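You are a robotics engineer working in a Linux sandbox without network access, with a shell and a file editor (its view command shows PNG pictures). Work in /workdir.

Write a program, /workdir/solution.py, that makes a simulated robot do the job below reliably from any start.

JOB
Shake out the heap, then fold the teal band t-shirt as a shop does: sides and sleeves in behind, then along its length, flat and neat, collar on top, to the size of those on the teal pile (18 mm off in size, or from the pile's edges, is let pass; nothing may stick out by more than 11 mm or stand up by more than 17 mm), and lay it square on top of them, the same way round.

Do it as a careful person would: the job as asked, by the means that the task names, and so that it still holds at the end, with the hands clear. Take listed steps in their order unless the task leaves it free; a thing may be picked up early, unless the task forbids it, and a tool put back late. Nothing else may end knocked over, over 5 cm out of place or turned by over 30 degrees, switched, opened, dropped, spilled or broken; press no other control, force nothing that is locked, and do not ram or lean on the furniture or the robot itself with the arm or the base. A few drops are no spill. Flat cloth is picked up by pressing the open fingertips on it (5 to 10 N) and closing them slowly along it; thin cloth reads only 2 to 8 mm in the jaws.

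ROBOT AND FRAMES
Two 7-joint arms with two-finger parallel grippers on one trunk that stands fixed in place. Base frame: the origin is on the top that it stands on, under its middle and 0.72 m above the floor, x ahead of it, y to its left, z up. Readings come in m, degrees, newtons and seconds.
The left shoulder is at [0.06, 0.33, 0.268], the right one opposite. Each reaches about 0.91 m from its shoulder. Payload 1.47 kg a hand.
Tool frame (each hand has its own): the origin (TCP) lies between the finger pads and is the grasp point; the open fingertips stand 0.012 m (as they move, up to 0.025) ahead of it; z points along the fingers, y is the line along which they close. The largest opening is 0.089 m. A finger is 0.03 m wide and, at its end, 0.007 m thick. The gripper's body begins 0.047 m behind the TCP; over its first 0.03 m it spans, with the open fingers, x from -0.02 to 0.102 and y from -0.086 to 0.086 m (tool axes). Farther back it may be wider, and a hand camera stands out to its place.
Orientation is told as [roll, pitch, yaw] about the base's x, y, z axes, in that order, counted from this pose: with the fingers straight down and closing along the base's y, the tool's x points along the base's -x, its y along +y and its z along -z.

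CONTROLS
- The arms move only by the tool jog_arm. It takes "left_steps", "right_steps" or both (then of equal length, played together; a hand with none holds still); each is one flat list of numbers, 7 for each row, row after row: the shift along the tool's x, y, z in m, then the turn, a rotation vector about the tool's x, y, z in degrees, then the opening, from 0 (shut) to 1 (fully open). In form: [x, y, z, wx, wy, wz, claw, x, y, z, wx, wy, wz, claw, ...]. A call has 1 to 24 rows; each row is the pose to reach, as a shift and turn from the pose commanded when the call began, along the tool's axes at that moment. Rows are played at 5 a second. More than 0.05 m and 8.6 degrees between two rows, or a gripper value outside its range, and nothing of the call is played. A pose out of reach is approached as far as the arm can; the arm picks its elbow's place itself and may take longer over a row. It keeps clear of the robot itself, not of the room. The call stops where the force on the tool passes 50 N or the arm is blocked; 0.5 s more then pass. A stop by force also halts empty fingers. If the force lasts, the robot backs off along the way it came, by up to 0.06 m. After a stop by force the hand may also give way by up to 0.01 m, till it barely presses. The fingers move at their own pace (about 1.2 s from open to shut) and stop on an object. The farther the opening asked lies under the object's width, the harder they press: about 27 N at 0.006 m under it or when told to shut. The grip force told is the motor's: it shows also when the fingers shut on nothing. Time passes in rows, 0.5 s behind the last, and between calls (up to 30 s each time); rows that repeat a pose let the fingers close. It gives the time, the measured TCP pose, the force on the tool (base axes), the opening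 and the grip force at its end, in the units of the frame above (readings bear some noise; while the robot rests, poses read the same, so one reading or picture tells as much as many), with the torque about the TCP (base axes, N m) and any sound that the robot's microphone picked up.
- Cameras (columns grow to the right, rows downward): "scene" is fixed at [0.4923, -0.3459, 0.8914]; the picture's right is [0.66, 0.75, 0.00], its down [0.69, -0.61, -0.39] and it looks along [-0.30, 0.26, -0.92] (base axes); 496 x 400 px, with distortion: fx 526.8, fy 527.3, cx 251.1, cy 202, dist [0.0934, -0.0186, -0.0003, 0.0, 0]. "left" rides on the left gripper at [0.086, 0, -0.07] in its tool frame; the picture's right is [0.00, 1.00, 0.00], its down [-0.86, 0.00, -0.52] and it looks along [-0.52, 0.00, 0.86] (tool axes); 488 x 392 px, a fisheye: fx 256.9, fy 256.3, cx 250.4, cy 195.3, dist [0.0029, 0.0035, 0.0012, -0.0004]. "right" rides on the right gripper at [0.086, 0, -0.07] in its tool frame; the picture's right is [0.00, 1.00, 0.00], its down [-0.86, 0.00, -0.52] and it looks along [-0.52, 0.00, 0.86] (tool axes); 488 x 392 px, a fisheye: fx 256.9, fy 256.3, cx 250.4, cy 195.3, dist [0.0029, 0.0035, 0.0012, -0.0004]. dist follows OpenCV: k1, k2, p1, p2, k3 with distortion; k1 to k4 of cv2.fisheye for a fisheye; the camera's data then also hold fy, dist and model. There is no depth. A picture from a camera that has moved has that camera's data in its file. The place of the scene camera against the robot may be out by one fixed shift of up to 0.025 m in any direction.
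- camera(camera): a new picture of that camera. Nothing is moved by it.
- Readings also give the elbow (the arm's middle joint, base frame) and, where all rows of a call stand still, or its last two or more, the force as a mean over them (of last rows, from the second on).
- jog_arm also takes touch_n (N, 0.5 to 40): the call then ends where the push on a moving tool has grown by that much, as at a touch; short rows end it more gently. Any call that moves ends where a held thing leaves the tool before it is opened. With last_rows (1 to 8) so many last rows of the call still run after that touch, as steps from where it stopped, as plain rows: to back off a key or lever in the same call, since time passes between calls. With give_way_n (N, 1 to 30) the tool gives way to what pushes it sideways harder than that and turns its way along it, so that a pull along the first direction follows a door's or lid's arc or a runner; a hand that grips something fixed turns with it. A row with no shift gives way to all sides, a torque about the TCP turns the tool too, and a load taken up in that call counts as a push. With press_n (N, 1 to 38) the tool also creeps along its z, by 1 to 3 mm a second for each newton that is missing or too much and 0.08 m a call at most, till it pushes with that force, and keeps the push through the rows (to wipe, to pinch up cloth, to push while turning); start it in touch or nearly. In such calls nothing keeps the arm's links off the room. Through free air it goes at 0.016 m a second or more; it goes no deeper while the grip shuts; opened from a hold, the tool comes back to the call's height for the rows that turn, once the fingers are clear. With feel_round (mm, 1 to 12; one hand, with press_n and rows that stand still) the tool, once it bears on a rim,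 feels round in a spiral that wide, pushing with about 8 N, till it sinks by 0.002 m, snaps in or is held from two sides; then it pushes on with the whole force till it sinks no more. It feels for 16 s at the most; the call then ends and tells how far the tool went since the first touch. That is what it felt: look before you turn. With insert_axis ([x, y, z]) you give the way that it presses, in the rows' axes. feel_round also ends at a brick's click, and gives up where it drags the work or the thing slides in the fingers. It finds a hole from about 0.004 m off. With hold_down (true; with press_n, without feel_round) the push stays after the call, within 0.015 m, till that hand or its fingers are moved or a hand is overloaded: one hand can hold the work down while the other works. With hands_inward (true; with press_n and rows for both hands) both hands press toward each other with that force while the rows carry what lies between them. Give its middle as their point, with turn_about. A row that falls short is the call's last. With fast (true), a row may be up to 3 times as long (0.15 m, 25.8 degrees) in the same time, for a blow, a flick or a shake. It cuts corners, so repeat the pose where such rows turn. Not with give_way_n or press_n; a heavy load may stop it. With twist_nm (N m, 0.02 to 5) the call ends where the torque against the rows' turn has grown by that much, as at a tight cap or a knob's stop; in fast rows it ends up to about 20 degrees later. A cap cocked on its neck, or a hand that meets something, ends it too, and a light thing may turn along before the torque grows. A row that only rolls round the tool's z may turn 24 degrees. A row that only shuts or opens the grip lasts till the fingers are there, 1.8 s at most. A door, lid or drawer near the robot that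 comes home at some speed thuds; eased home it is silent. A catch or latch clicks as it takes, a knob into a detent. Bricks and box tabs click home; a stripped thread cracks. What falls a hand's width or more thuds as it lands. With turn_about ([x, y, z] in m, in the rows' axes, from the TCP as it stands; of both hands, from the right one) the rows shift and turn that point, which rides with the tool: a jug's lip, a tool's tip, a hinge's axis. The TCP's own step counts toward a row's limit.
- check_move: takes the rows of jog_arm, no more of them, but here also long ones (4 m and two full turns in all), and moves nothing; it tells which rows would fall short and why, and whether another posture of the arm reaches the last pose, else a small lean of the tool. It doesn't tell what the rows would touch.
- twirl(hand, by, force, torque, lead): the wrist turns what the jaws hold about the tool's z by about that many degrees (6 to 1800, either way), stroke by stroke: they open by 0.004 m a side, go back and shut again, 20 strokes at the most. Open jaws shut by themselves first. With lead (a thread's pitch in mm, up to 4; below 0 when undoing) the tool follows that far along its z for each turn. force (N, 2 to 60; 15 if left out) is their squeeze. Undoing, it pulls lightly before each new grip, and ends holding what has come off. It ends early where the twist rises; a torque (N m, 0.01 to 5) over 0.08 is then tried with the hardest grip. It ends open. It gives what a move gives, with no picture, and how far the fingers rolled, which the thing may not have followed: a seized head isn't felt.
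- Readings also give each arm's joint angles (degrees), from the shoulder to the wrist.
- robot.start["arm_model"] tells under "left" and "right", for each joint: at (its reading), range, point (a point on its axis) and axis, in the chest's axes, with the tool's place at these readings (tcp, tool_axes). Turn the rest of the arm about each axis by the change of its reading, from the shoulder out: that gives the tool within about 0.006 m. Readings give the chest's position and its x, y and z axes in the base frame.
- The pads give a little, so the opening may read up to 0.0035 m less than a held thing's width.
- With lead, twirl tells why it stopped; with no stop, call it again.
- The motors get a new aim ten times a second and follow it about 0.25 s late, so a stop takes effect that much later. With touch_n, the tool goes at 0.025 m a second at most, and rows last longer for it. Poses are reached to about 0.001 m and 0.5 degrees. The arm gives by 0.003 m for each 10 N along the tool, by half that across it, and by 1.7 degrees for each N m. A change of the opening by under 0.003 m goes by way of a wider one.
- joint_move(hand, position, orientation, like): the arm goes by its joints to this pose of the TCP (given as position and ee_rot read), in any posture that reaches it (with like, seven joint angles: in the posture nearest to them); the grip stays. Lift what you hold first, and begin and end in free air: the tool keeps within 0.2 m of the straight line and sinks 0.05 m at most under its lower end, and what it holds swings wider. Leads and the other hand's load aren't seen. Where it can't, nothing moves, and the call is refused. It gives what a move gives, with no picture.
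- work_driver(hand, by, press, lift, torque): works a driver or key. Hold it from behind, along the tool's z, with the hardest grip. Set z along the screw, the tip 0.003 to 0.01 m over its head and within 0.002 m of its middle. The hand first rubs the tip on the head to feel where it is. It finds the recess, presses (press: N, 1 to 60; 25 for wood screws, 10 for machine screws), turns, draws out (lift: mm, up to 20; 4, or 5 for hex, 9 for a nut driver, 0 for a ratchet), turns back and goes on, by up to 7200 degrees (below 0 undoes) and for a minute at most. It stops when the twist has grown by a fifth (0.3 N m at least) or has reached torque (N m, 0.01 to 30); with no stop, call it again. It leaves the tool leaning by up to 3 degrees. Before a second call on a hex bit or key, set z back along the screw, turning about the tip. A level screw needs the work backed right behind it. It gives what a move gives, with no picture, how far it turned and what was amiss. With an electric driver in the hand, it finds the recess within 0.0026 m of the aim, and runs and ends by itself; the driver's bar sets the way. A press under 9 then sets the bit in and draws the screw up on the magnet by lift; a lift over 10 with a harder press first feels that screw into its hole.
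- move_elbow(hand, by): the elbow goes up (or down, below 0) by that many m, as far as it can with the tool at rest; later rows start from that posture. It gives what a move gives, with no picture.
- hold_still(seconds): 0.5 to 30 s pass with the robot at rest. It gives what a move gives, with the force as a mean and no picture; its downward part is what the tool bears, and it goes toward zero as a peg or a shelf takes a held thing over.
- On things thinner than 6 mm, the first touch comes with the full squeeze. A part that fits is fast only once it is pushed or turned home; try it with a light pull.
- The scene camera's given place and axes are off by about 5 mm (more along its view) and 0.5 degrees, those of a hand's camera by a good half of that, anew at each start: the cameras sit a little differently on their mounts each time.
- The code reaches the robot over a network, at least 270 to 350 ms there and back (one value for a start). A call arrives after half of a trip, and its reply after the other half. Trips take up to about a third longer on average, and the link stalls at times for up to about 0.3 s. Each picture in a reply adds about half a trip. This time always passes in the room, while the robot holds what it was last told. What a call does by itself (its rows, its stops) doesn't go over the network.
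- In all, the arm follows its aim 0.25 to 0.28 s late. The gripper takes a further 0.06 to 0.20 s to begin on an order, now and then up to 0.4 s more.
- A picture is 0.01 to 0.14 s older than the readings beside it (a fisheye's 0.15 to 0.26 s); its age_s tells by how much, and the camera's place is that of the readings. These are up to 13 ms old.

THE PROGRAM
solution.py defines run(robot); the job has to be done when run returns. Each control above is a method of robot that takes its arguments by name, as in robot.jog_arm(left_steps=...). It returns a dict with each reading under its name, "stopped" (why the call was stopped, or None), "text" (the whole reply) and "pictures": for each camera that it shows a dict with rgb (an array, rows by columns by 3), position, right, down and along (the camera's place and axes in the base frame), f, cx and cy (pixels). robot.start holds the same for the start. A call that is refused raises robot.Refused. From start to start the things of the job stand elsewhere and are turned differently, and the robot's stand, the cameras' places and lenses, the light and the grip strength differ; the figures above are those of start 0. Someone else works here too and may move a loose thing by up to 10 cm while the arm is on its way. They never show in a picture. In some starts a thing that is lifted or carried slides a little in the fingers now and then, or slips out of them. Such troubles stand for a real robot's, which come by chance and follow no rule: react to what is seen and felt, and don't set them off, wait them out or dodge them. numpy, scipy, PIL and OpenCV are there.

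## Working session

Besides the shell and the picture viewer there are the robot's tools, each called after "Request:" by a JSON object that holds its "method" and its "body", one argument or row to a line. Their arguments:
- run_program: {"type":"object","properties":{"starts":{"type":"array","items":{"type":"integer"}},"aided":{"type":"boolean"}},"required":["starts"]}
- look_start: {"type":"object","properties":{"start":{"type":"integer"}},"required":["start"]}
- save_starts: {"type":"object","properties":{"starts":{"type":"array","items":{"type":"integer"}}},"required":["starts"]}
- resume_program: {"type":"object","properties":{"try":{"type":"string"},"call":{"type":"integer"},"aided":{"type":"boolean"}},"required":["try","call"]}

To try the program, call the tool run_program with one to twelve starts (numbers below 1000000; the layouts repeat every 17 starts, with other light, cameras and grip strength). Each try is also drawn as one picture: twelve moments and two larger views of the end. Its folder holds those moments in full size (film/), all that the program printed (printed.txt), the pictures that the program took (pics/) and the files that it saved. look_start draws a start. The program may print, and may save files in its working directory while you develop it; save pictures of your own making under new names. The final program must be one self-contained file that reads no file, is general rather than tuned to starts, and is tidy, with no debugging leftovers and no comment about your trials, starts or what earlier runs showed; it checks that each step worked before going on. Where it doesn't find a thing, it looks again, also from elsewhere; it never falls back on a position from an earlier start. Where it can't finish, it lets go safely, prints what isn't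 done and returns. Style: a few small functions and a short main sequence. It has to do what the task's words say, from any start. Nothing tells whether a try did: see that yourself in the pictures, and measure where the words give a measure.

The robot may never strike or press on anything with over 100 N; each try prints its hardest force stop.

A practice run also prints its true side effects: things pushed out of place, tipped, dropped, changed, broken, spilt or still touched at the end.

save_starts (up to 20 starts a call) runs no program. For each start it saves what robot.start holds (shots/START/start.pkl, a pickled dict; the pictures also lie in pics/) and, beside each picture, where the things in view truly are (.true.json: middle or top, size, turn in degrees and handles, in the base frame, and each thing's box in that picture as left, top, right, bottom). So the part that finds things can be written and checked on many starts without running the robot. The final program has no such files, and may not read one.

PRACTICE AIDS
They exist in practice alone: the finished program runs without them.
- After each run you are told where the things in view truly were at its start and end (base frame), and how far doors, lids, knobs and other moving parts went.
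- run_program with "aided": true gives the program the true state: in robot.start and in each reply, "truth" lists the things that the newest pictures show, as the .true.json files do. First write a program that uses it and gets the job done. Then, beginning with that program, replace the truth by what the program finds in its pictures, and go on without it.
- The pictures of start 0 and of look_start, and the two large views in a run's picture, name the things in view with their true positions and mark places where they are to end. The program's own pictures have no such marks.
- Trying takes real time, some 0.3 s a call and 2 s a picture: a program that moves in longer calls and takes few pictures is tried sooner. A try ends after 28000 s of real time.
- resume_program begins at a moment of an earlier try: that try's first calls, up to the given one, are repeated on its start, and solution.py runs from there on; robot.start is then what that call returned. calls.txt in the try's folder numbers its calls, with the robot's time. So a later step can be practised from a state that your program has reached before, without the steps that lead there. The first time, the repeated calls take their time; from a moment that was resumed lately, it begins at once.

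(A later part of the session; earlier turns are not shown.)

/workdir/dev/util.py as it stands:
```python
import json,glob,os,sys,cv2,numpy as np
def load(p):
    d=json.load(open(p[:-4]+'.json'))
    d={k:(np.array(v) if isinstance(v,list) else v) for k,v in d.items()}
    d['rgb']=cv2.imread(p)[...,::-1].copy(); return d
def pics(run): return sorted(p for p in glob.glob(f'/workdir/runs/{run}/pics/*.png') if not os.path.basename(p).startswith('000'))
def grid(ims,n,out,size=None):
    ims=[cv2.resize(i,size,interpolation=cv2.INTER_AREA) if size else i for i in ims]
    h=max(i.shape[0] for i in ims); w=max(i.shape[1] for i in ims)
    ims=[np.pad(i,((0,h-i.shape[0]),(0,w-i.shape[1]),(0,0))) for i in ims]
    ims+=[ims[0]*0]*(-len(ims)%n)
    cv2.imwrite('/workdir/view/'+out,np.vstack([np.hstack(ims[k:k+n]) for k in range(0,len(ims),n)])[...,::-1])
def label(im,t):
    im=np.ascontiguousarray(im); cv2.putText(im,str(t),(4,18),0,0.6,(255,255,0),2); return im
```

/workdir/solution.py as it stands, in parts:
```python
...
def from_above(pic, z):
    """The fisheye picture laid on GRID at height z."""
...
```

View /workdir/view/b.png

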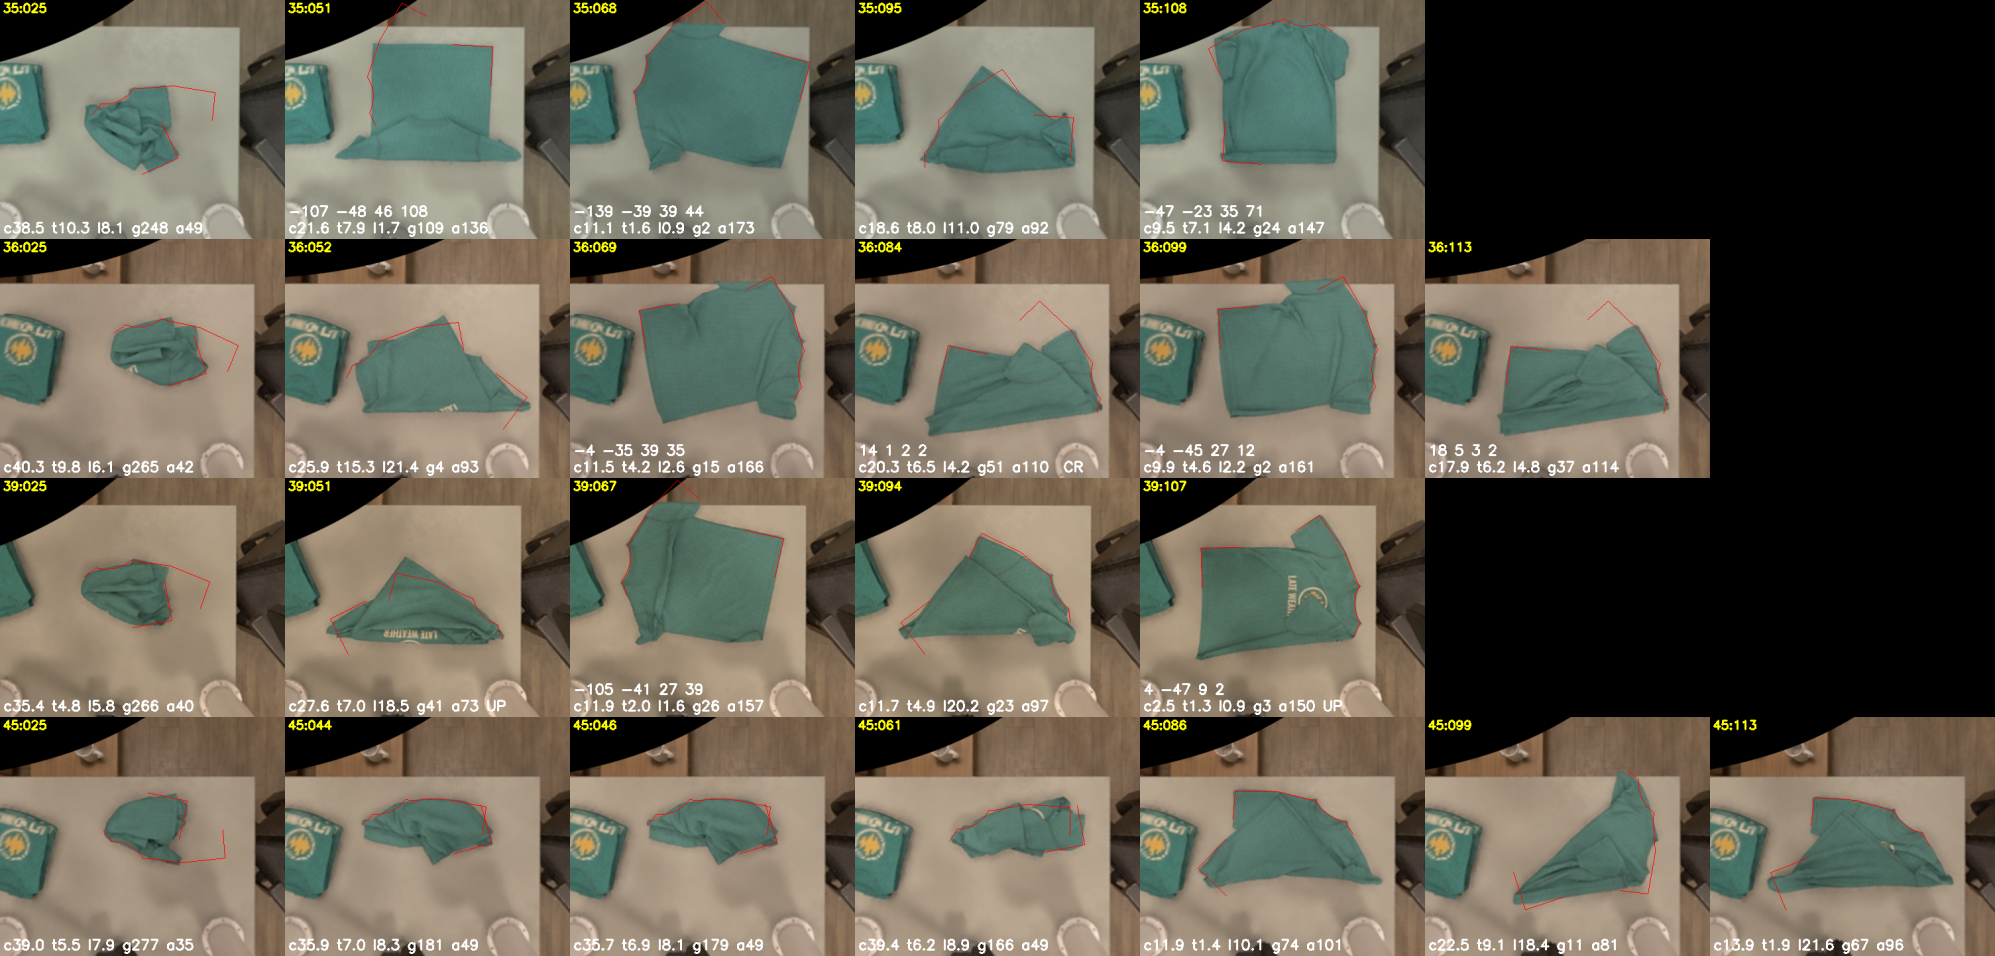

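View /workdir/view/a.png

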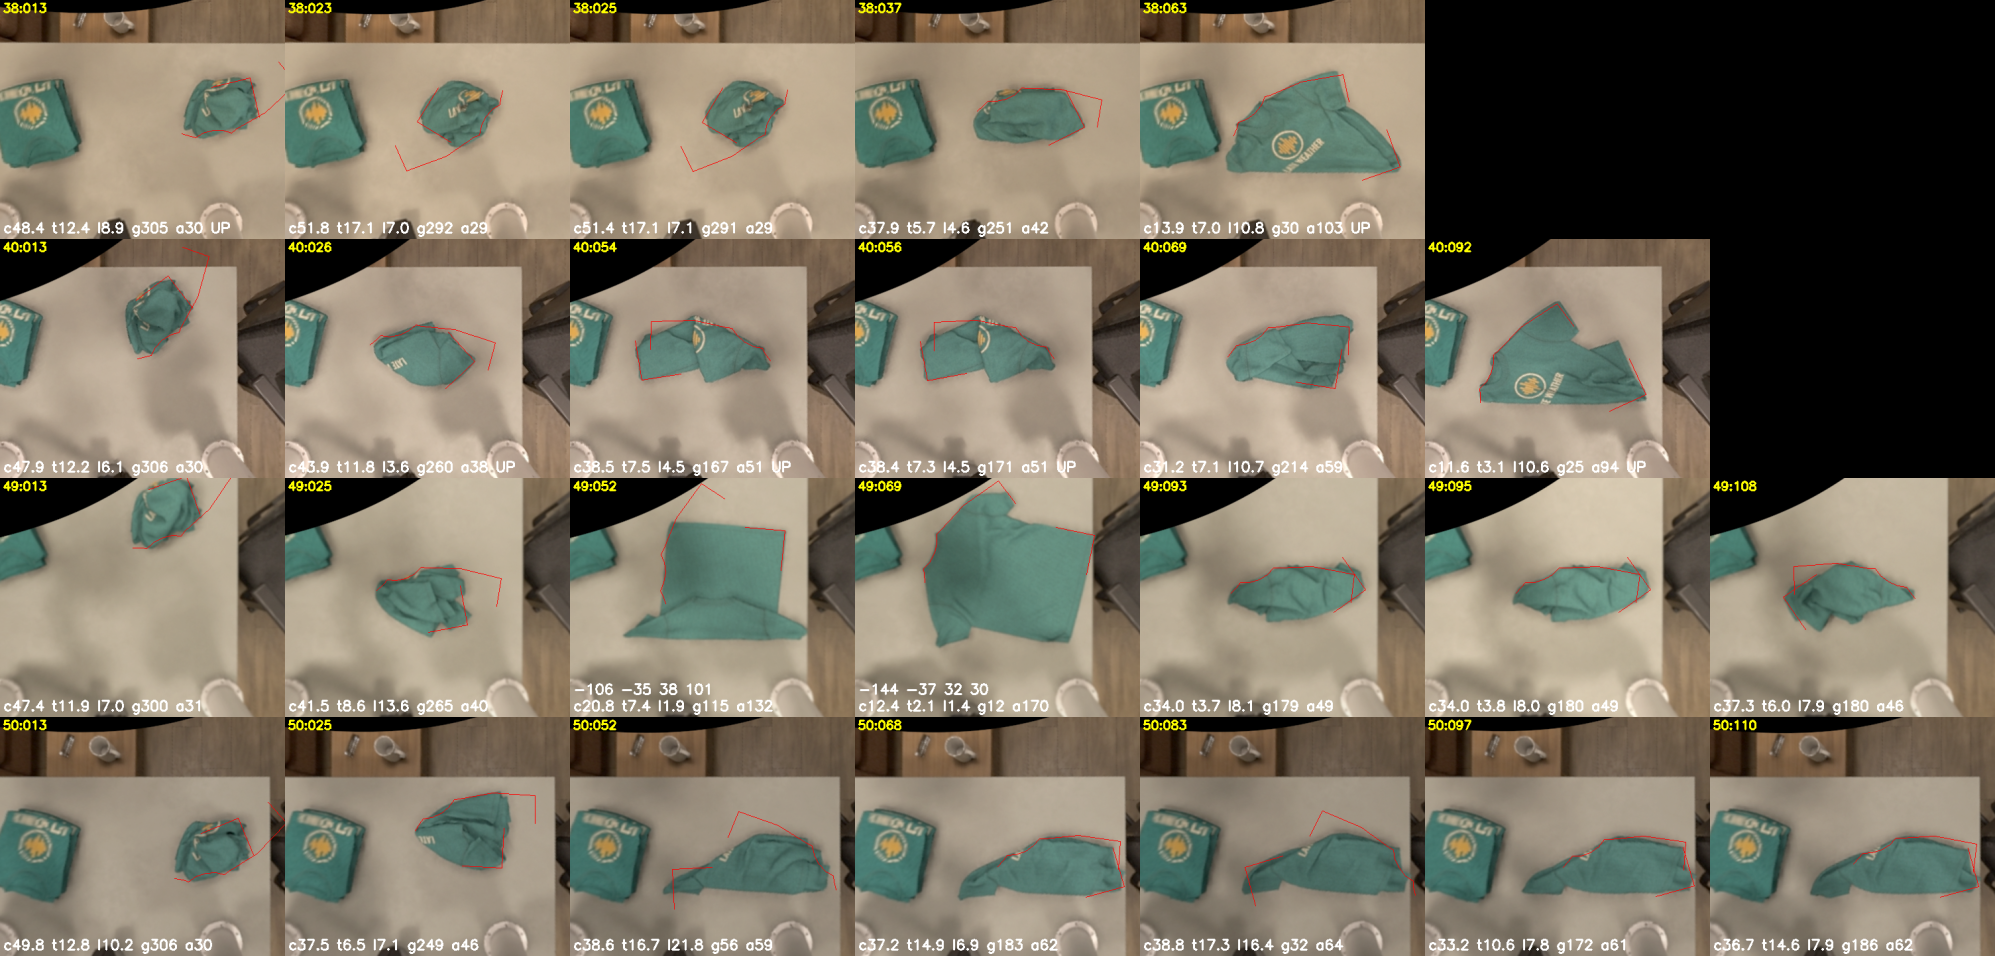

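```bash
cd /workdir; cat > dev/big.py <<'E'
import sys; sys.path[:0]=['/workdir/dev','/workdir']
from util import *
import solution as S
ims=[]
for a in sys.argv[2:]:
    s,n=a.split(':'); p=glob.glob(f'/workdir/runs/{sys.argv[1]}_start{s}/pics/{int(n):03d}_*.png')[0]; pic=load(p)
    im=pic['rgb'] if 'scene' in p or pic['position'][2]<0.3 else S.from_above(pic,0.004)[70:370,190:540]
    im=cv2.resize(im,(640,530),interpolation=cv2.INTER_CUBIC).astype('f4')
    g=im.mean(2); m=cv2.GaussianBlur(im,(0,0),12); im=np.clip(m*1.25+(im-m)*2.0,0,255).astype('u1')
    ims.append(label(im,a))
grid(ims,3,'a.png')
E
ls runs/022_start48/pics runs/022_start36/pics | grep png | tr '\n' ' '; python dev/big.py 022 48:68 48:84 48:99 48:113 48:79 48:94
```

```text
000_left.png 000_right.png 000_scene.png 004_right.png 006_left.png 008_left.png 011_right.png 013_right.png 025_right.png 036_left.png 047_scene.png 052_right.png 064_scene.png 069_right.png 079_scene.png 084_right.png 094_scene.png 099_right.png 109_scene.png 113_right.png 123_scene.png 000_left.png 000_right.png 000_scene.png 004_right.png 006_left.png 008_left.png 011_right.png 013_right.png 025_right.png 035_left.png 046_scene.png 051_right.png 063_scene.png 068_right.png 079_scene.png 084_right.png 094_scene.png 099_right.png 109_scene.png 113_right.png 123_scene.png 
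```

View /workdir/view/a.png

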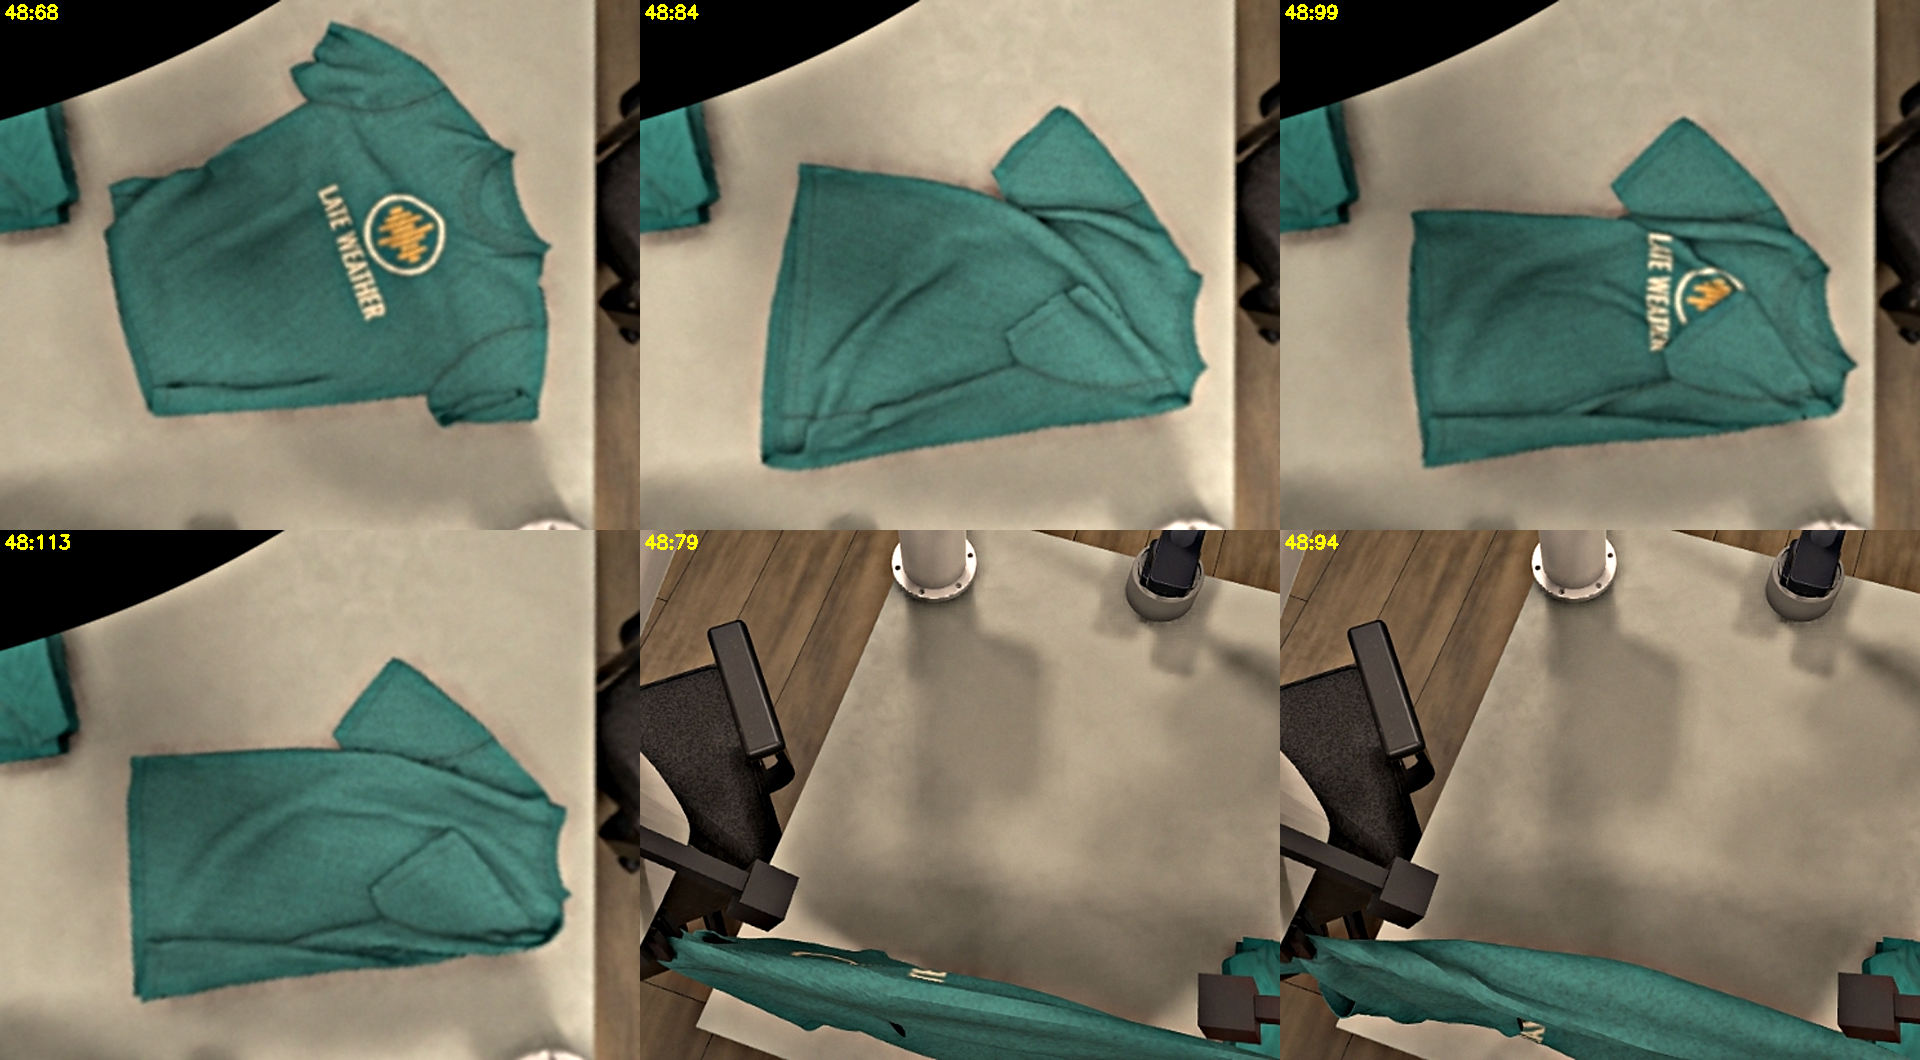

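```bash
cd /workdir; cat > dev/lg.py <<'E'
import sys,re
run,s,a,b=sys.argv[1:5]; n=0
for l in open(f'/workdir/runs/{run}_start{s}/log.txt'):
    m=re.search(r'#(\d+)',l)
    if m: n=int(m[1])
    if int(a)<=n<=int(b) and not l.startswith(('ROOM','     truth')) and ' camera' not in l:
        l=re.sub(r'^  \[.*?\] |jog_arm |stopped in |the push on the tool.*?asked|; the commanded.*?one|np.complex128|np.float64','',l.rstrip())
        if len(sys.argv)<6: l=re.sub(r' q\[.*?\]','',l)
        print(re.sub(r'(\d\.\d{3})\d+',r'\1',l).replace(', ',',')[:260])
E
python dev/lg.py 022 48 61 85; echo; python dev/lg.py 022 43 61 73
```

```text
t=172.2 #61 15   L [0.294,0.331,0.422] F[-0.8,0.6,0.2] w88.6 R [0.364,-0.161,0.503] F[1.6,-0.2,1.5] w88.8
SEEN area 0.140 up False {'cost': 0.010,'neck': (0.348-0.341j),'top_axis': (-0.134+0.991j),'hem': (0.525+0.093j),'low_axis': (0.163+0.986j),'sign': -1,'axis': (0.039+0.999j),'out': (0.999-0.039j),'top': 0.006,'low': 0.001,'gap': 0.040} ((0.187+0.133j),(0.522+0
SIDE
t=177.4 #63 19   L [0.463,0.086,0.032] F[0.0,-0.3,-0.1] w39.7 R [0.451,-0.278,0.032] F[0.7,0.3,0.5] w40.3
t=183.7 #64 3 {'press_n': 7}  L [0.464,0.085,0.027] F[0.6,-0.2,7.5] w4.9 R [0.453,-0.278,0.027] F[-1.0,1.1,6.1] w3.9
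t=186.9 #65 11   L [0.452,0.084,0.478] F[-0.1,0.0,-0.7] w4.4 R [0.451,-0.279,0.478] F[0.2,-0.3,-0.5] w3.9
t=189.8 #66 9 {'touch_n': 2.5} row 6 (right hand): the force on the tool changed by as much as was asked; the commanded pose now lies on the row's line,as far along as the tool got L [0.451,0.121,0.478] F[0.0,-1.5,0.1] w3.3 R [0.452,-0.317,0.478] F[0.3,1.4,-0.
t=190.9 #67 1   L [0.45,0.110,0.479] F[-0.8,-0.3,-0.8] w3.2 R [0.449,-0.305,0.480] F[0.4,0.4,-0.1] w3.9
t=193.8 #68 4 {'fast': True}  L [0.451,0.113,0.479] F[0.5,-0.7,-0.6] w3.2 R [0.451,-0.308,0.480] F[-0.7,0.0,-1.0] w3.9
t=196.6 #69 6   L [0.627,0.130,0.408] F[0.0,0.3,-0.5] w3.2 R [0.682,-0.284,0.409] F[0.4,0.7,-0.5] w3.9
t=201.8 #71 15   L [0.200,0.109,0.037] F[-0.2,0.2,0.1] w3.2 R [0.263,-0.304,0.037] F[-0.2,0.0,-0.7] w3.9
t=203.8 #72 2   L [0.200,0.109,0.076] F[-0.9,0.1,0.5] w35.4 R [0.269,-0.303,0.076] F[-0.2,0.7,0.6] w35.5
t=207.8 #73 15   L [0.294,0.330,0.425] F[0.1,-0.2,0.4] w88.6 R [0.364,-0.161,0.505] F[0.3,-0.3,-0.6] w88.9
SEEN area 0.130 up True {'cost': 0.007,'neck': (0.356-0.340j),'top_axis': (-0.264+0.964j),'hem': (0.471+0.124j),'low_axis': (0.020+0.999j),'sign': -1,'axis': (-0.105+0.994j),'out': (0.994+0.105j),'top': 0.002,'low': 0.001,'gap': 0.032} ((0.186+0.111j),(0.467+0
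SIDE
t=213.1 #75 18   L [0.405,0.109,0.031] F[-0.4,0.5,-0.5] w39.6 R [0.451,-0.265,0.032] F[0.1,0.1,0.7] w40.3
t=219.3 #76 3 {'press_n': 7}  L [0.407,0.107,0.027] F[-0.9,-0.3,6.6] w4.2 R [0.453,-0.265,0.027] F[0.2,0.4,5.9] w4.4
t=222.6 #77 11   L [0.448,0.090,0.476] F[0.1,0.9,0.1] w4.2 R [0.450,-0.284,0.477] F[-0.1,-0.3,-0.8] w4.4
t=225.0 #78 9 {'touch_n': 2.5} row 4 (right hand): the force on the tool changed by as much as was asked; the commanded pose now lies on the row's line,as far along as the tool got L [0.448,0.117,0.477] F[-0.3,-2.2,0.0] w4.2 R [0.449,-0.313,0.477] F[-0.5,3.3,-
t=226.1 #79 1   L [0.450,0.107,0.478] F[0.2,-0.3,-0.5] w4.2 R [0.450,-0.302,0.480] F[0.2,0.6,-0.3] w4.4
t=228.9 #80 4 {'fast': True}  L [0.450,0.107,0.479] F[0.2,0.5,-0.3] w4.2 R [0.449,-0.303,0.479] F[0.4,0.7,0.2] w4.4
t=231.8 #81 6   L [0.627,0.125,0.409] F[-0.2,-0.6,-1.7] w4.2 R [0.683,-0.281,0.408] F[0.0,1.1,0.4] w4.4
t=236.9 #83 15   L [0.199,0.105,0.039] F[-0.3,-0.5,0.3] w4.2 R [0.263,-0.300,0.037] F[0.3,-0.2,0.0] w4.4
t=239.6 #84 2   L [0.200,0.104,0.078] F[-0.6,0.0,-0.6] w35.4 R [0.269,-0.298,0.076] F[0.4,-0.2,0.4] w35.2
t=243.6 #85 15   L [0.296,0.331,0.425] F[0.0,-1.3,0.1] w89.0 R [0.366,-0.160,0.504] F[-0.2,-0.4,0.3] w88.6

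t=166.3 #61 15   L [0.296,0.333,0.423] F[0.3,-0.3,0.2] w88.6 R [0.367,-0.133,0.503] F[0.4,0.3,0.3] w89.0
SEEN area 0.137 up True {'cost': 0.002,'neck': (0.346-0.306j),'top_axis': (-0.132+0.991j),'hem': (0.461+0.197j),'low_axis': (-0.171+0.985j),'sign': -1,'axis': (-0.122+0.992j),'out': (0.992+0.122j),'top': 0.001,'low': 0.001,'gap': 0.006} ((0.593-0.159j),(0.459+
SIDE
t=171.4 #63 18   L [0.403,0.171,0.032] F[0.2,0.1,0.1] w39.6 R [0.449,-0.248,0.033] F[0.1,0.7,0.6] w40.0
t=177.7 #64 3 {'press_n': 7}  L [0.404,0.170,0.027] F[-0.6,0.0,6.9] w4.7 R [0.450,-0.248,0.027] F[0.7,-0.2,5.9] w5.2
t=181.5 #65 11   L [0.452,0.138,0.478] F[0.2,-0.1,0.3] w4.7 R [0.450,-0.280,0.479] F[0.6,0.7,-0.4] w5.2
t=183.4 #66 9 {'touch_n': 2.5} row 3 (left hand): the force on the tool changed by as much as was asked; the commanded pose now lies on the row's line,as far along as the tool got L [0.451,0.150,0.477] F[1.0,-2.4,-0.2] w4.7 R [0.449,-0.294,0.478] F[-0.2,1.3,-1
t=184.5 #67 1   L [0.449,0.141,0.480] F[0.2,0.1,-0.9] w4.7 R [0.451,-0.282,0.478] F[0.4,0.2,-0.6] w4.9
t=187.3 #68 4 {'fast': True}  L [0.452,0.143,0.485] F[0.1,-0.4,-0.5] w4.7 R [0.448,-0.284,0.479] F[0.0,0.5,-0.5] w3.5
t=189.5 #69 6   L [0.627,0.159,0.411] F[0.7,-0.6,0.3] w4.7 R [0.686,-0.261,0.408] F[-0.2,0.2,-1.2] w3.5
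t=194.6 #71 14   L [0.201,0.137,0.038] F[-0.1,1.4,-0.1] w4.7 R [0.262,-0.282,0.038] F[0.1,0.9,0.0] w3.5
t=196.6 #72 2   L [0.202,0.136,0.077] F[-0.1,0.0,-0.7] w35.0 R [0.268,-0.281,0.075] F[-0.4,0.8,0.2] w35.6
t=200.7 #73 15   L [0.295,0.331,0.424] F[0.3,-1.3,0.6] w88.8 R [0.367,-0.135,0.502] F[-0.2,-0.3,0.1] w88.5
```

```bash
cd /workdir; python dev/big.py 022 36:69 36:79 36:84 36:99 36:109 36:113; python dev/lg.py 022 36 49 61
```

```text
t=134.7 #49 16   L [0.296,0.330,0.428] F[0.1,0.1,-0.8] w88.8 R [0.366,-0.210,0.504] F[0.6,0.7,0.1] w88.9
SEEN area 0.166 up False {'cost': 0.011,'neck': (0.338-0.362j),'top_axis': (0.084+0.996j),'hem': (0.516+0.131j),'low_axis': (-0.160+0.987j),'sign': -1,'axis': (-0.001+1j),'out': (1+0.001j),'top': 0.004,'low': 0.002,'gap': 0.014} ((0.179+0.059j),(0.512+0.130j))
SIDE
t=139.8 #51 18   L [0.458,0.108,0.034] F[-0.3,0.4,-0.1] w40.0 R [0.450,-0.325,0.032] F[0.4,0.4,-0.2] w40.0
t=142.0 #52 3 {'press_n': 7}  L [0.461,0.107,0.027] F[-0.3,0.6,7.7] w3.5 R [0.452,-0.325,0.027] F[-1.9,-0.2,6.6] w2.4
t=145.2 #53 11   L [0.450,0.067,0.477] F[0.1,-0.1,-1.0] w3.5 R [0.445,-0.364,0.479] F[-0.2,0.1,0.2] w2.4
t=148.1 #54 9 {'touch_n': 2.5} row 6 (left hand): the force on the tool changed by as much as was asked; the commanded pose now lies on the row's line,as far along as the tool got L [0.45,0.108,0.476] F[0.7,-4.1,0.0] w3.5 R [0.447,-0.403,0.478] F[0.0,2.3,-0.6]
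t=149.3 #55 1   L [0.450,0.096,0.480] F[-0.7,-1.0,-0.6] w3.5 R [0.449,-0.392,0.480] F[0.5,0.5,0.1] w2.4
t=151.6 #56 4 {'fast': True}  L [0.454,0.097,0.477] F[0.2,-0.6,-0.4] w3.5 R [0.451,-0.385,0.482] F[-0.2,0.3,0.3] w2.4
t=154.4 #57 6   L [0.623,0.127,0.410] F[-0.4,-0.5,0.0] w3.5 R [0.689,-0.361,0.411] F[-0.4,1.0,-0.9] w2.4
t=159.4 #59 15   L [0.162,0.104,0.040] F[0.3,-0.7,0.7] w3.5 R [0.237,-0.385,0.034] F[-0.1,0.6,0.1] w2.4
t=161.4 #60 2   L [0.162,0.104,0.080] F[-0.1,0.1,1.2] w35.0 R [0.246,-0.387,0.073] F[-0.2,0.2,-0.2] w35.2
t=165.2 #61 15   L [0.295,0.330,0.426] F[-0.3,-0.7,0.2] w88.5 R [0.366,-0.210,0.503] F[0.2,0.4,0.3] w89.0
```

View /workdir/view/a.png

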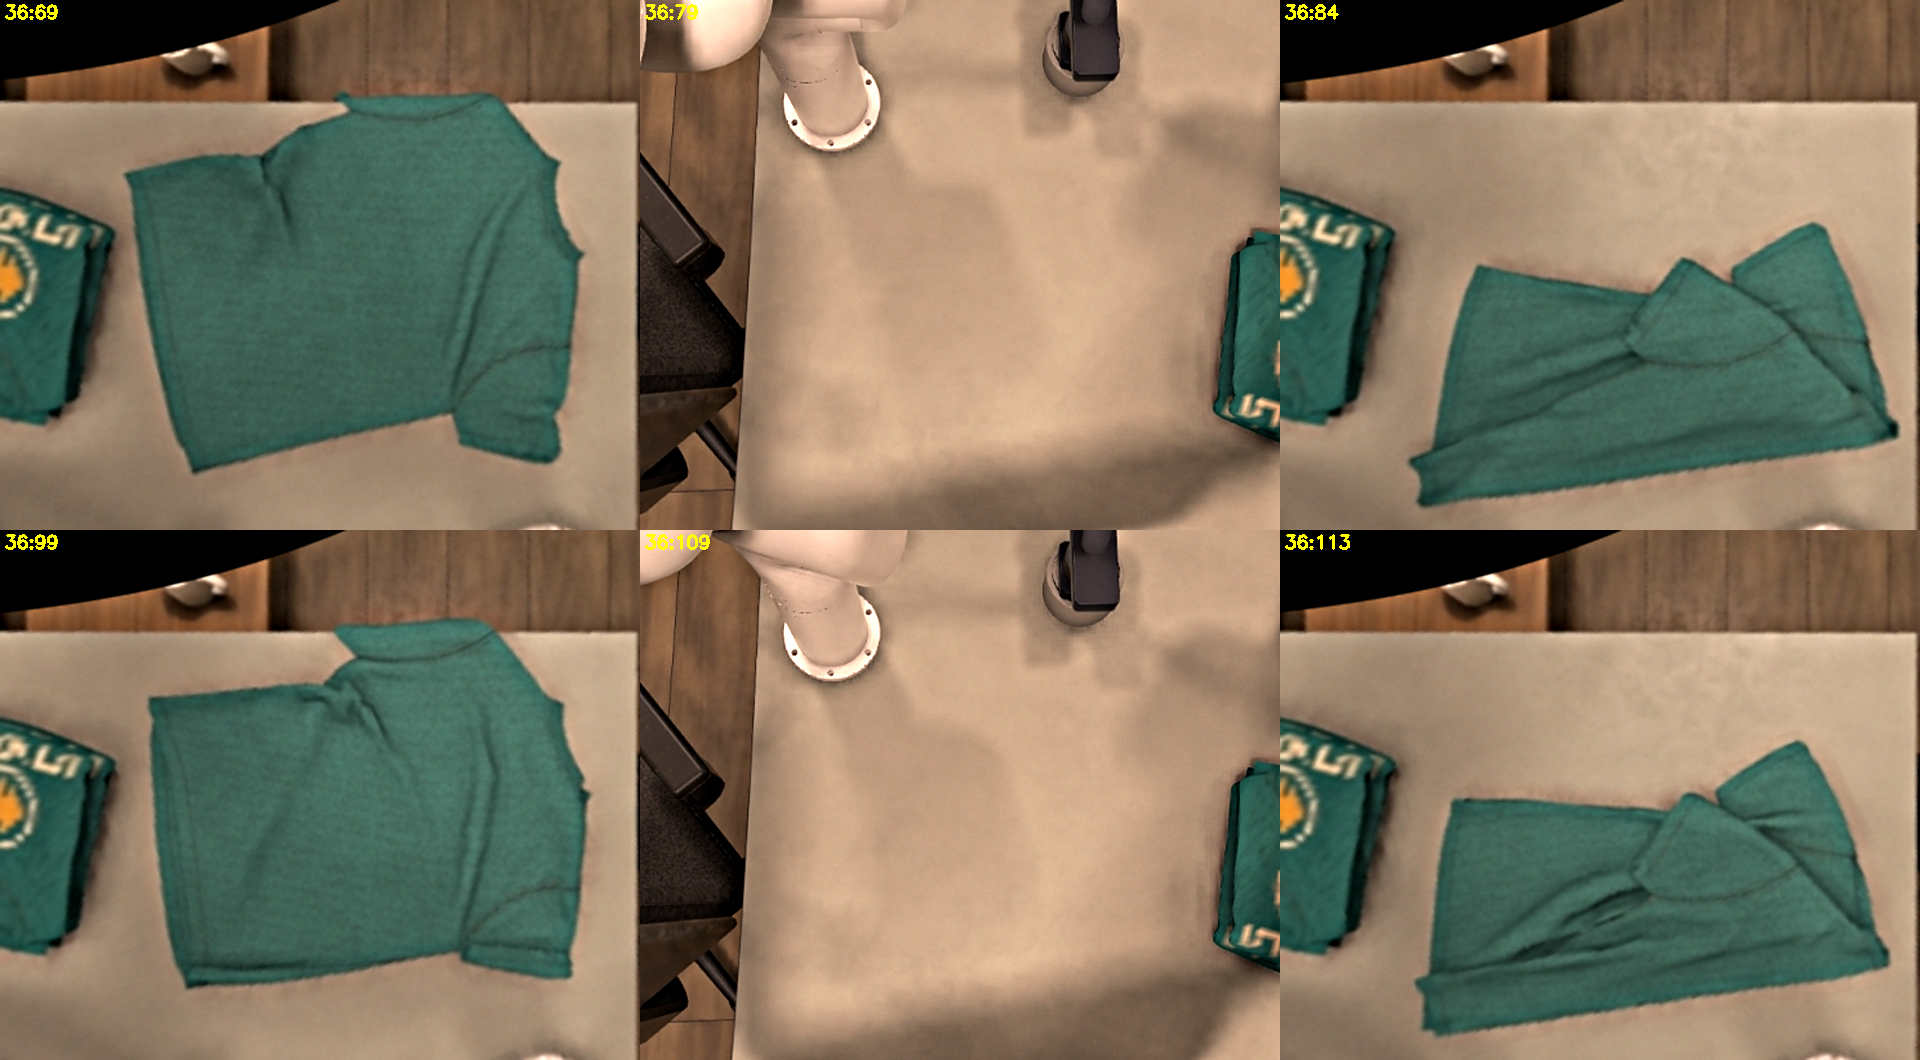

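```bash
cd /workdir; cat dev/height.py; for s in 34 43 47; do grep -A12 "^STACK" runs/022_start$s/log.txt | grep -E "STACK|truth|PAT" | cut -c1-500; grep truth runs/022_start$s/log.txt | tail -1; done; python - <<'E'
import sys; sys.path[:0]=['/workdir/dev','/workdir']
from util import *
ims=[]
for s in (34,43,47):
    for p in pics(f'022_start{s}')[-5:]:
        im=load(p)['rgb']; ims.append(label((255*(im/255.)**0.75).astype('u1'),f'{s}:'+os.path.basename(p)))
grid(ims,5,'a.png',(400,321))
E
```

```text
import sys; sys.path[:0]=['/workdir/dev','/workdir']
from util import *
from scipy import ndimage as N
def ortho(pic,G,z):
    rays=np.dstack([G.real,G.imag,np.full(G.shape,z)])-pic['position']
    x,y,d=(rays@pic[a] for a in('right','down','along')); r=np.hypot(x,y)+1e-12; t=np.arctan2(r,d)
    k=t*np.polyval([*pic['dist'][3::-1],1],t*t)/r
    return cv2.remap(pic['rgb'],(x*k*pic['f']+pic['cx']).astype('f4'),(y*k*pic['fy']+pic['cy']).astype('f4'),cv2.INTER_CUBIC)
def sweep(a,b,z0,c=None):
    if c is None:
        p=(a['position']+b['position'])/2; c=complex(p[0],p[1]); c-=0.03*(c-.06-.33j*np.sign(c.imag))/abs(c-.06-.33j*np.sign(c.imag))
    G=c+0.17+0.17j-0.001*(np.arange(340)[:,None]+1j*np.arange(340))
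    zs=np.arange(z0-0.01,z0+0.056,0.001); cost=[]; ims=[]
    for z in zs:
        o=[ortho(p,G,z) for p in(a,b)]; ims.append(o[0])
        u,v=[np.log(i.astype('f4').sum(2)+10) for i in o]
        u,v=[cv2.GaussianBlur(i,(0,0),1.0)-cv2.GaussianBlur(i,(0,0),5) for i in(u,v)]
        B=lambda i:cv2.GaussianBlur(i,(0,0),4)
        cost.append(cv2.GaussianBlur(B(u*v)/np.sqrt(B(u*u)*B(v*v)+1e-12),(0,0),2.5))
    k=np.argmax(cost,0); h=N.median_filter(zs[k]-z0,5); im=ims[28]
    teal=(im[...,1].astype(int)>im[...,0]*1.25); teal=N.binary_erosion(N.binary_fill_holes(N.binary_closing(teal,iterations=3)),iterations=6)
    col=cv2.applyColorMap(np.clip(h/0.04*255,0,255).astype('u1'),cv2.COLORMAP_JET)[...,::-1].copy(); col[~teal]=0
    pc=np.percentile(h[teal],[10,50,90,99])*1000
    label(col,'%.0f %.0f %.0f %.0f'%tuple(pc))
    return (255*np.clip(im/200.,0,1)**.75).astype('u1'),col
if __name__=='__main__':
    ims=[]
    for run in sys.argv[2:]:
        a,b=[load(p) for p in pics(run)[-2:]]; i,c=sweep(a,b,float(sys.argv[1])); ims+=[label(i,run),c]
    grid(ims,min(len(ims),6),'a.png',(330,330) if len(ims)>4 else (480,480))
STACK {'centre': (0.3786+0.2679j), 'axis': (0.9981-0.061j), 'length': 0.2351, 'width': 0.2232} green 0.54 [-0.1172  0.1288 -0.116   0.11  ]
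     truth {'centre': [0.389, 0.269, 0.053], 'corners': [[0.476, 0.157, 0.05], [0.495, 0.37, 0.067], [0.266, 0.38, 0.047], [0.256, 0.164, 0.039]], 'top_z': 0.077, 'own_corners': [[0.257, 0.211, 0.055], [0.269, 0.329, 0.055], [0.415, 0.261, 0.047], [0.386, 0.312, 0.054]], 'lies_open': 0.29, 'neck': [0.284, 0.281, 0.047]}
     truth {'centre': [0.389, 0.269, 0.053], 'corners': [[0.476, 0.157, 0.05], [0.495, 0.37, 0.067], [0.266, 0.38, 0.047], [0.256, 0.164, 0.039]], 'top_z': 0.077, 'own_corners': [[0.257, 0.211, 0.055], [0.269, 0.329, 0.055], [0.415, 0.261, 0.047], [0.386, 0.312, 0.054]], 'lies_open': 0.29, 'neck': [0.284, 0.281, 0.047]}
PAT 0
     truth {'centre': [0.389, 0.269, 0.052], 'corners': [[0.479, 0.158, 0.048], [0.498, 0.367, 0.046], [0.266, 0.38, 0.047], [0.256, 0.164, 0.038]], 'top_z': 0.073, 'own_corners': [[0.257, 0.211, 0.055], [0.269, 0.329, 0.055], [0.415, 0.261, 0.047], [0.385, 0.312, 0.054]], 'lies_open': 0.29, 'neck': [0.284, 0.28, 0.047]}
     truth {'centre': [0.389, 0.269, 0.052], 'corners': [[0.479, 0.158, 0.048], [0.498, 0.367, 0.046], [0.266, 0.38, 0.047], [0.256, 0.164, 0.038]], 'top_z': 0.073, 'own_corners': [[0.257, 0.211, 0.055], [0.269, 0.329, 0.055], [0.415, 0.261, 0.047], [0.385, 0.312, 0.054]], 'lies_open': 0.29, 'neck': [0.284, 0.28, 0.047]}
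STACK {'centre': (0.5363+0.3381j), 'axis': (0.9781+0.2079j), 'length': 0.227, 'width': 0.2345} green 0.54 [-0.1137  0.1137 -0.1216  0.1196]
     truth {'centre': [0.547, 0.342, 0.054], 'corners': [[0.461, 0.215, 0.043], [0.67, 0.258, 0.059], [0.62, 0.463, 0.065], [0.403, 0.424, 0.044]], 'top_z': 0.083, 'own_corners': [[0.446, 0.268, 0.048], [0.414, 0.401, 0.057], [0.541, 0.33, 0.055], [0.531, 0.38, 0.056]], 'lies_open': 0.29, 'neck': [0.447, 0.304, 0.048]}
     truth {'centre': [0.547, 0.342, 0.054], 'corners': [[0.461, 0.215, 0.043], [0.67, 0.258, 0.059], [0.62, 0.463, 0.065], [0.403, 0.424, 0.044]], 'top_z': 0.083, 'own_corners': [[0.446, 0.268, 0.048], [0.414, 0.401, 0.057], [0.541, 0.33, 0.055], [0.531, 0.38, 0.056]], 'lies_open': 0.29, 'neck': [0.447, 0.304, 0.048]}
PAT 1
     truth {'centre': [0.548, 0.342, 0.053], 'corners': [[0.461, 0.215, 0.043], [0.673, 0.258, 0.055], [0.623, 0.463, 0.057], [0.403, 0.424, 0.043]], 'top_z': 0.076, 'own_corners': [[0.446, 0.268, 0.048], [0.414, 0.401, 0.057], [0.541, 0.33, 0.055], [0.531, 0.38, 0.056]], 'lies_open': 0.29, 'neck': [0.447, 0.304, 0.048]}
     truth {'centre': [0.548, 0.342, 0.053], 'corners': [[0.461, 0.215, 0.043], [0.673, 0.258, 0.055], [0.623, 0.463, 0.057], [0.403, 0.424, 0.043]], 'top_z': 0.076, 'own_corners': [[0.446, 0.268, 0.048], [0.414, 0.401, 0.057], [0.541, 0.33, 0.055], [0.531, 0.38, 0.056]], 'lies_open': 0.29, 'neck': [0.447, 0.304, 0.048]}
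STACK {'centre': (0.5309+0.356j), 'axis': (0.9659+0.2588j), 'length': 0.2254, 'width': 0.2253} green 0.54 [-0.1188  0.1103 -0.1098  0.1195]
     truth {'centre': [0.541, 0.356, 0.053], 'corners': [[0.474, 0.217, 0.052], [0.664, 0.271, 0.045], [0.607, 0.487, 0.065], [0.403, 0.429, 0.043]], 'top_z': 0.078, 'own_corners': [[0.452, 0.269, 0.051], [0.414, 0.384, 0.05], [0.539, 0.336, 0.046], [0.514, 0.382, 0.052]], 'lies_open': 0.28, 'neck': [0.437, 0.331, 0.049]}
     truth {'centre': [0.541, 0.356, 0.053], 'corners': [[0.474, 0.217, 0.052], [0.664, 0.271, 0.045], [0.607, 0.487, 0.065], [0.403, 0.429, 0.043]], 'top_z': 0.078, 'own_corners': [[0.452, 0.269, 0.051], [0.414, 0.384, 0.05], [0.539, 0.336, 0.046], [0.514, 0.382, 0.052]], 'lies_open': 0.28, 'neck': [0.437, 0.331, 0.049]}
PAT 1
     truth {'centre': [0.542, 0.356, 0.052], 'corners': [[0.474, 0.217, 0.052], [0.664, 0.272, 0.045], [0.611, 0.489, 0.042], [0.403, 0.429, 0.041]], 'top_z': 0.077, 'own_corners': [[0.452, 0.269, 0.051], [0.414, 0.384, 0.05], [0.539, 0.336, 0.046], [0.514, 0.383, 0.052]], 'lies_open': 0.28, 'neck': [0.437, 0.331, 0.049]}
     truth {'centre': [0.542, 0.356, 0.052], 'corners': [[0.474, 0.217, 0.052], [0.664, 0.272, 0.045], [0.611, 0.489, 0.042], [0.403, 0.429, 0.041]], 'top_z': 0.077, 'own_corners': [[0.452, 0.269, 0.051], [0.414, 0.384, 0.05], [0.539, 0.336, 0.046], [0.514, 0.383, 0.052]], 'lies_open': 0.28, 'neck': [0.437, 0.331, 0.049]}
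```

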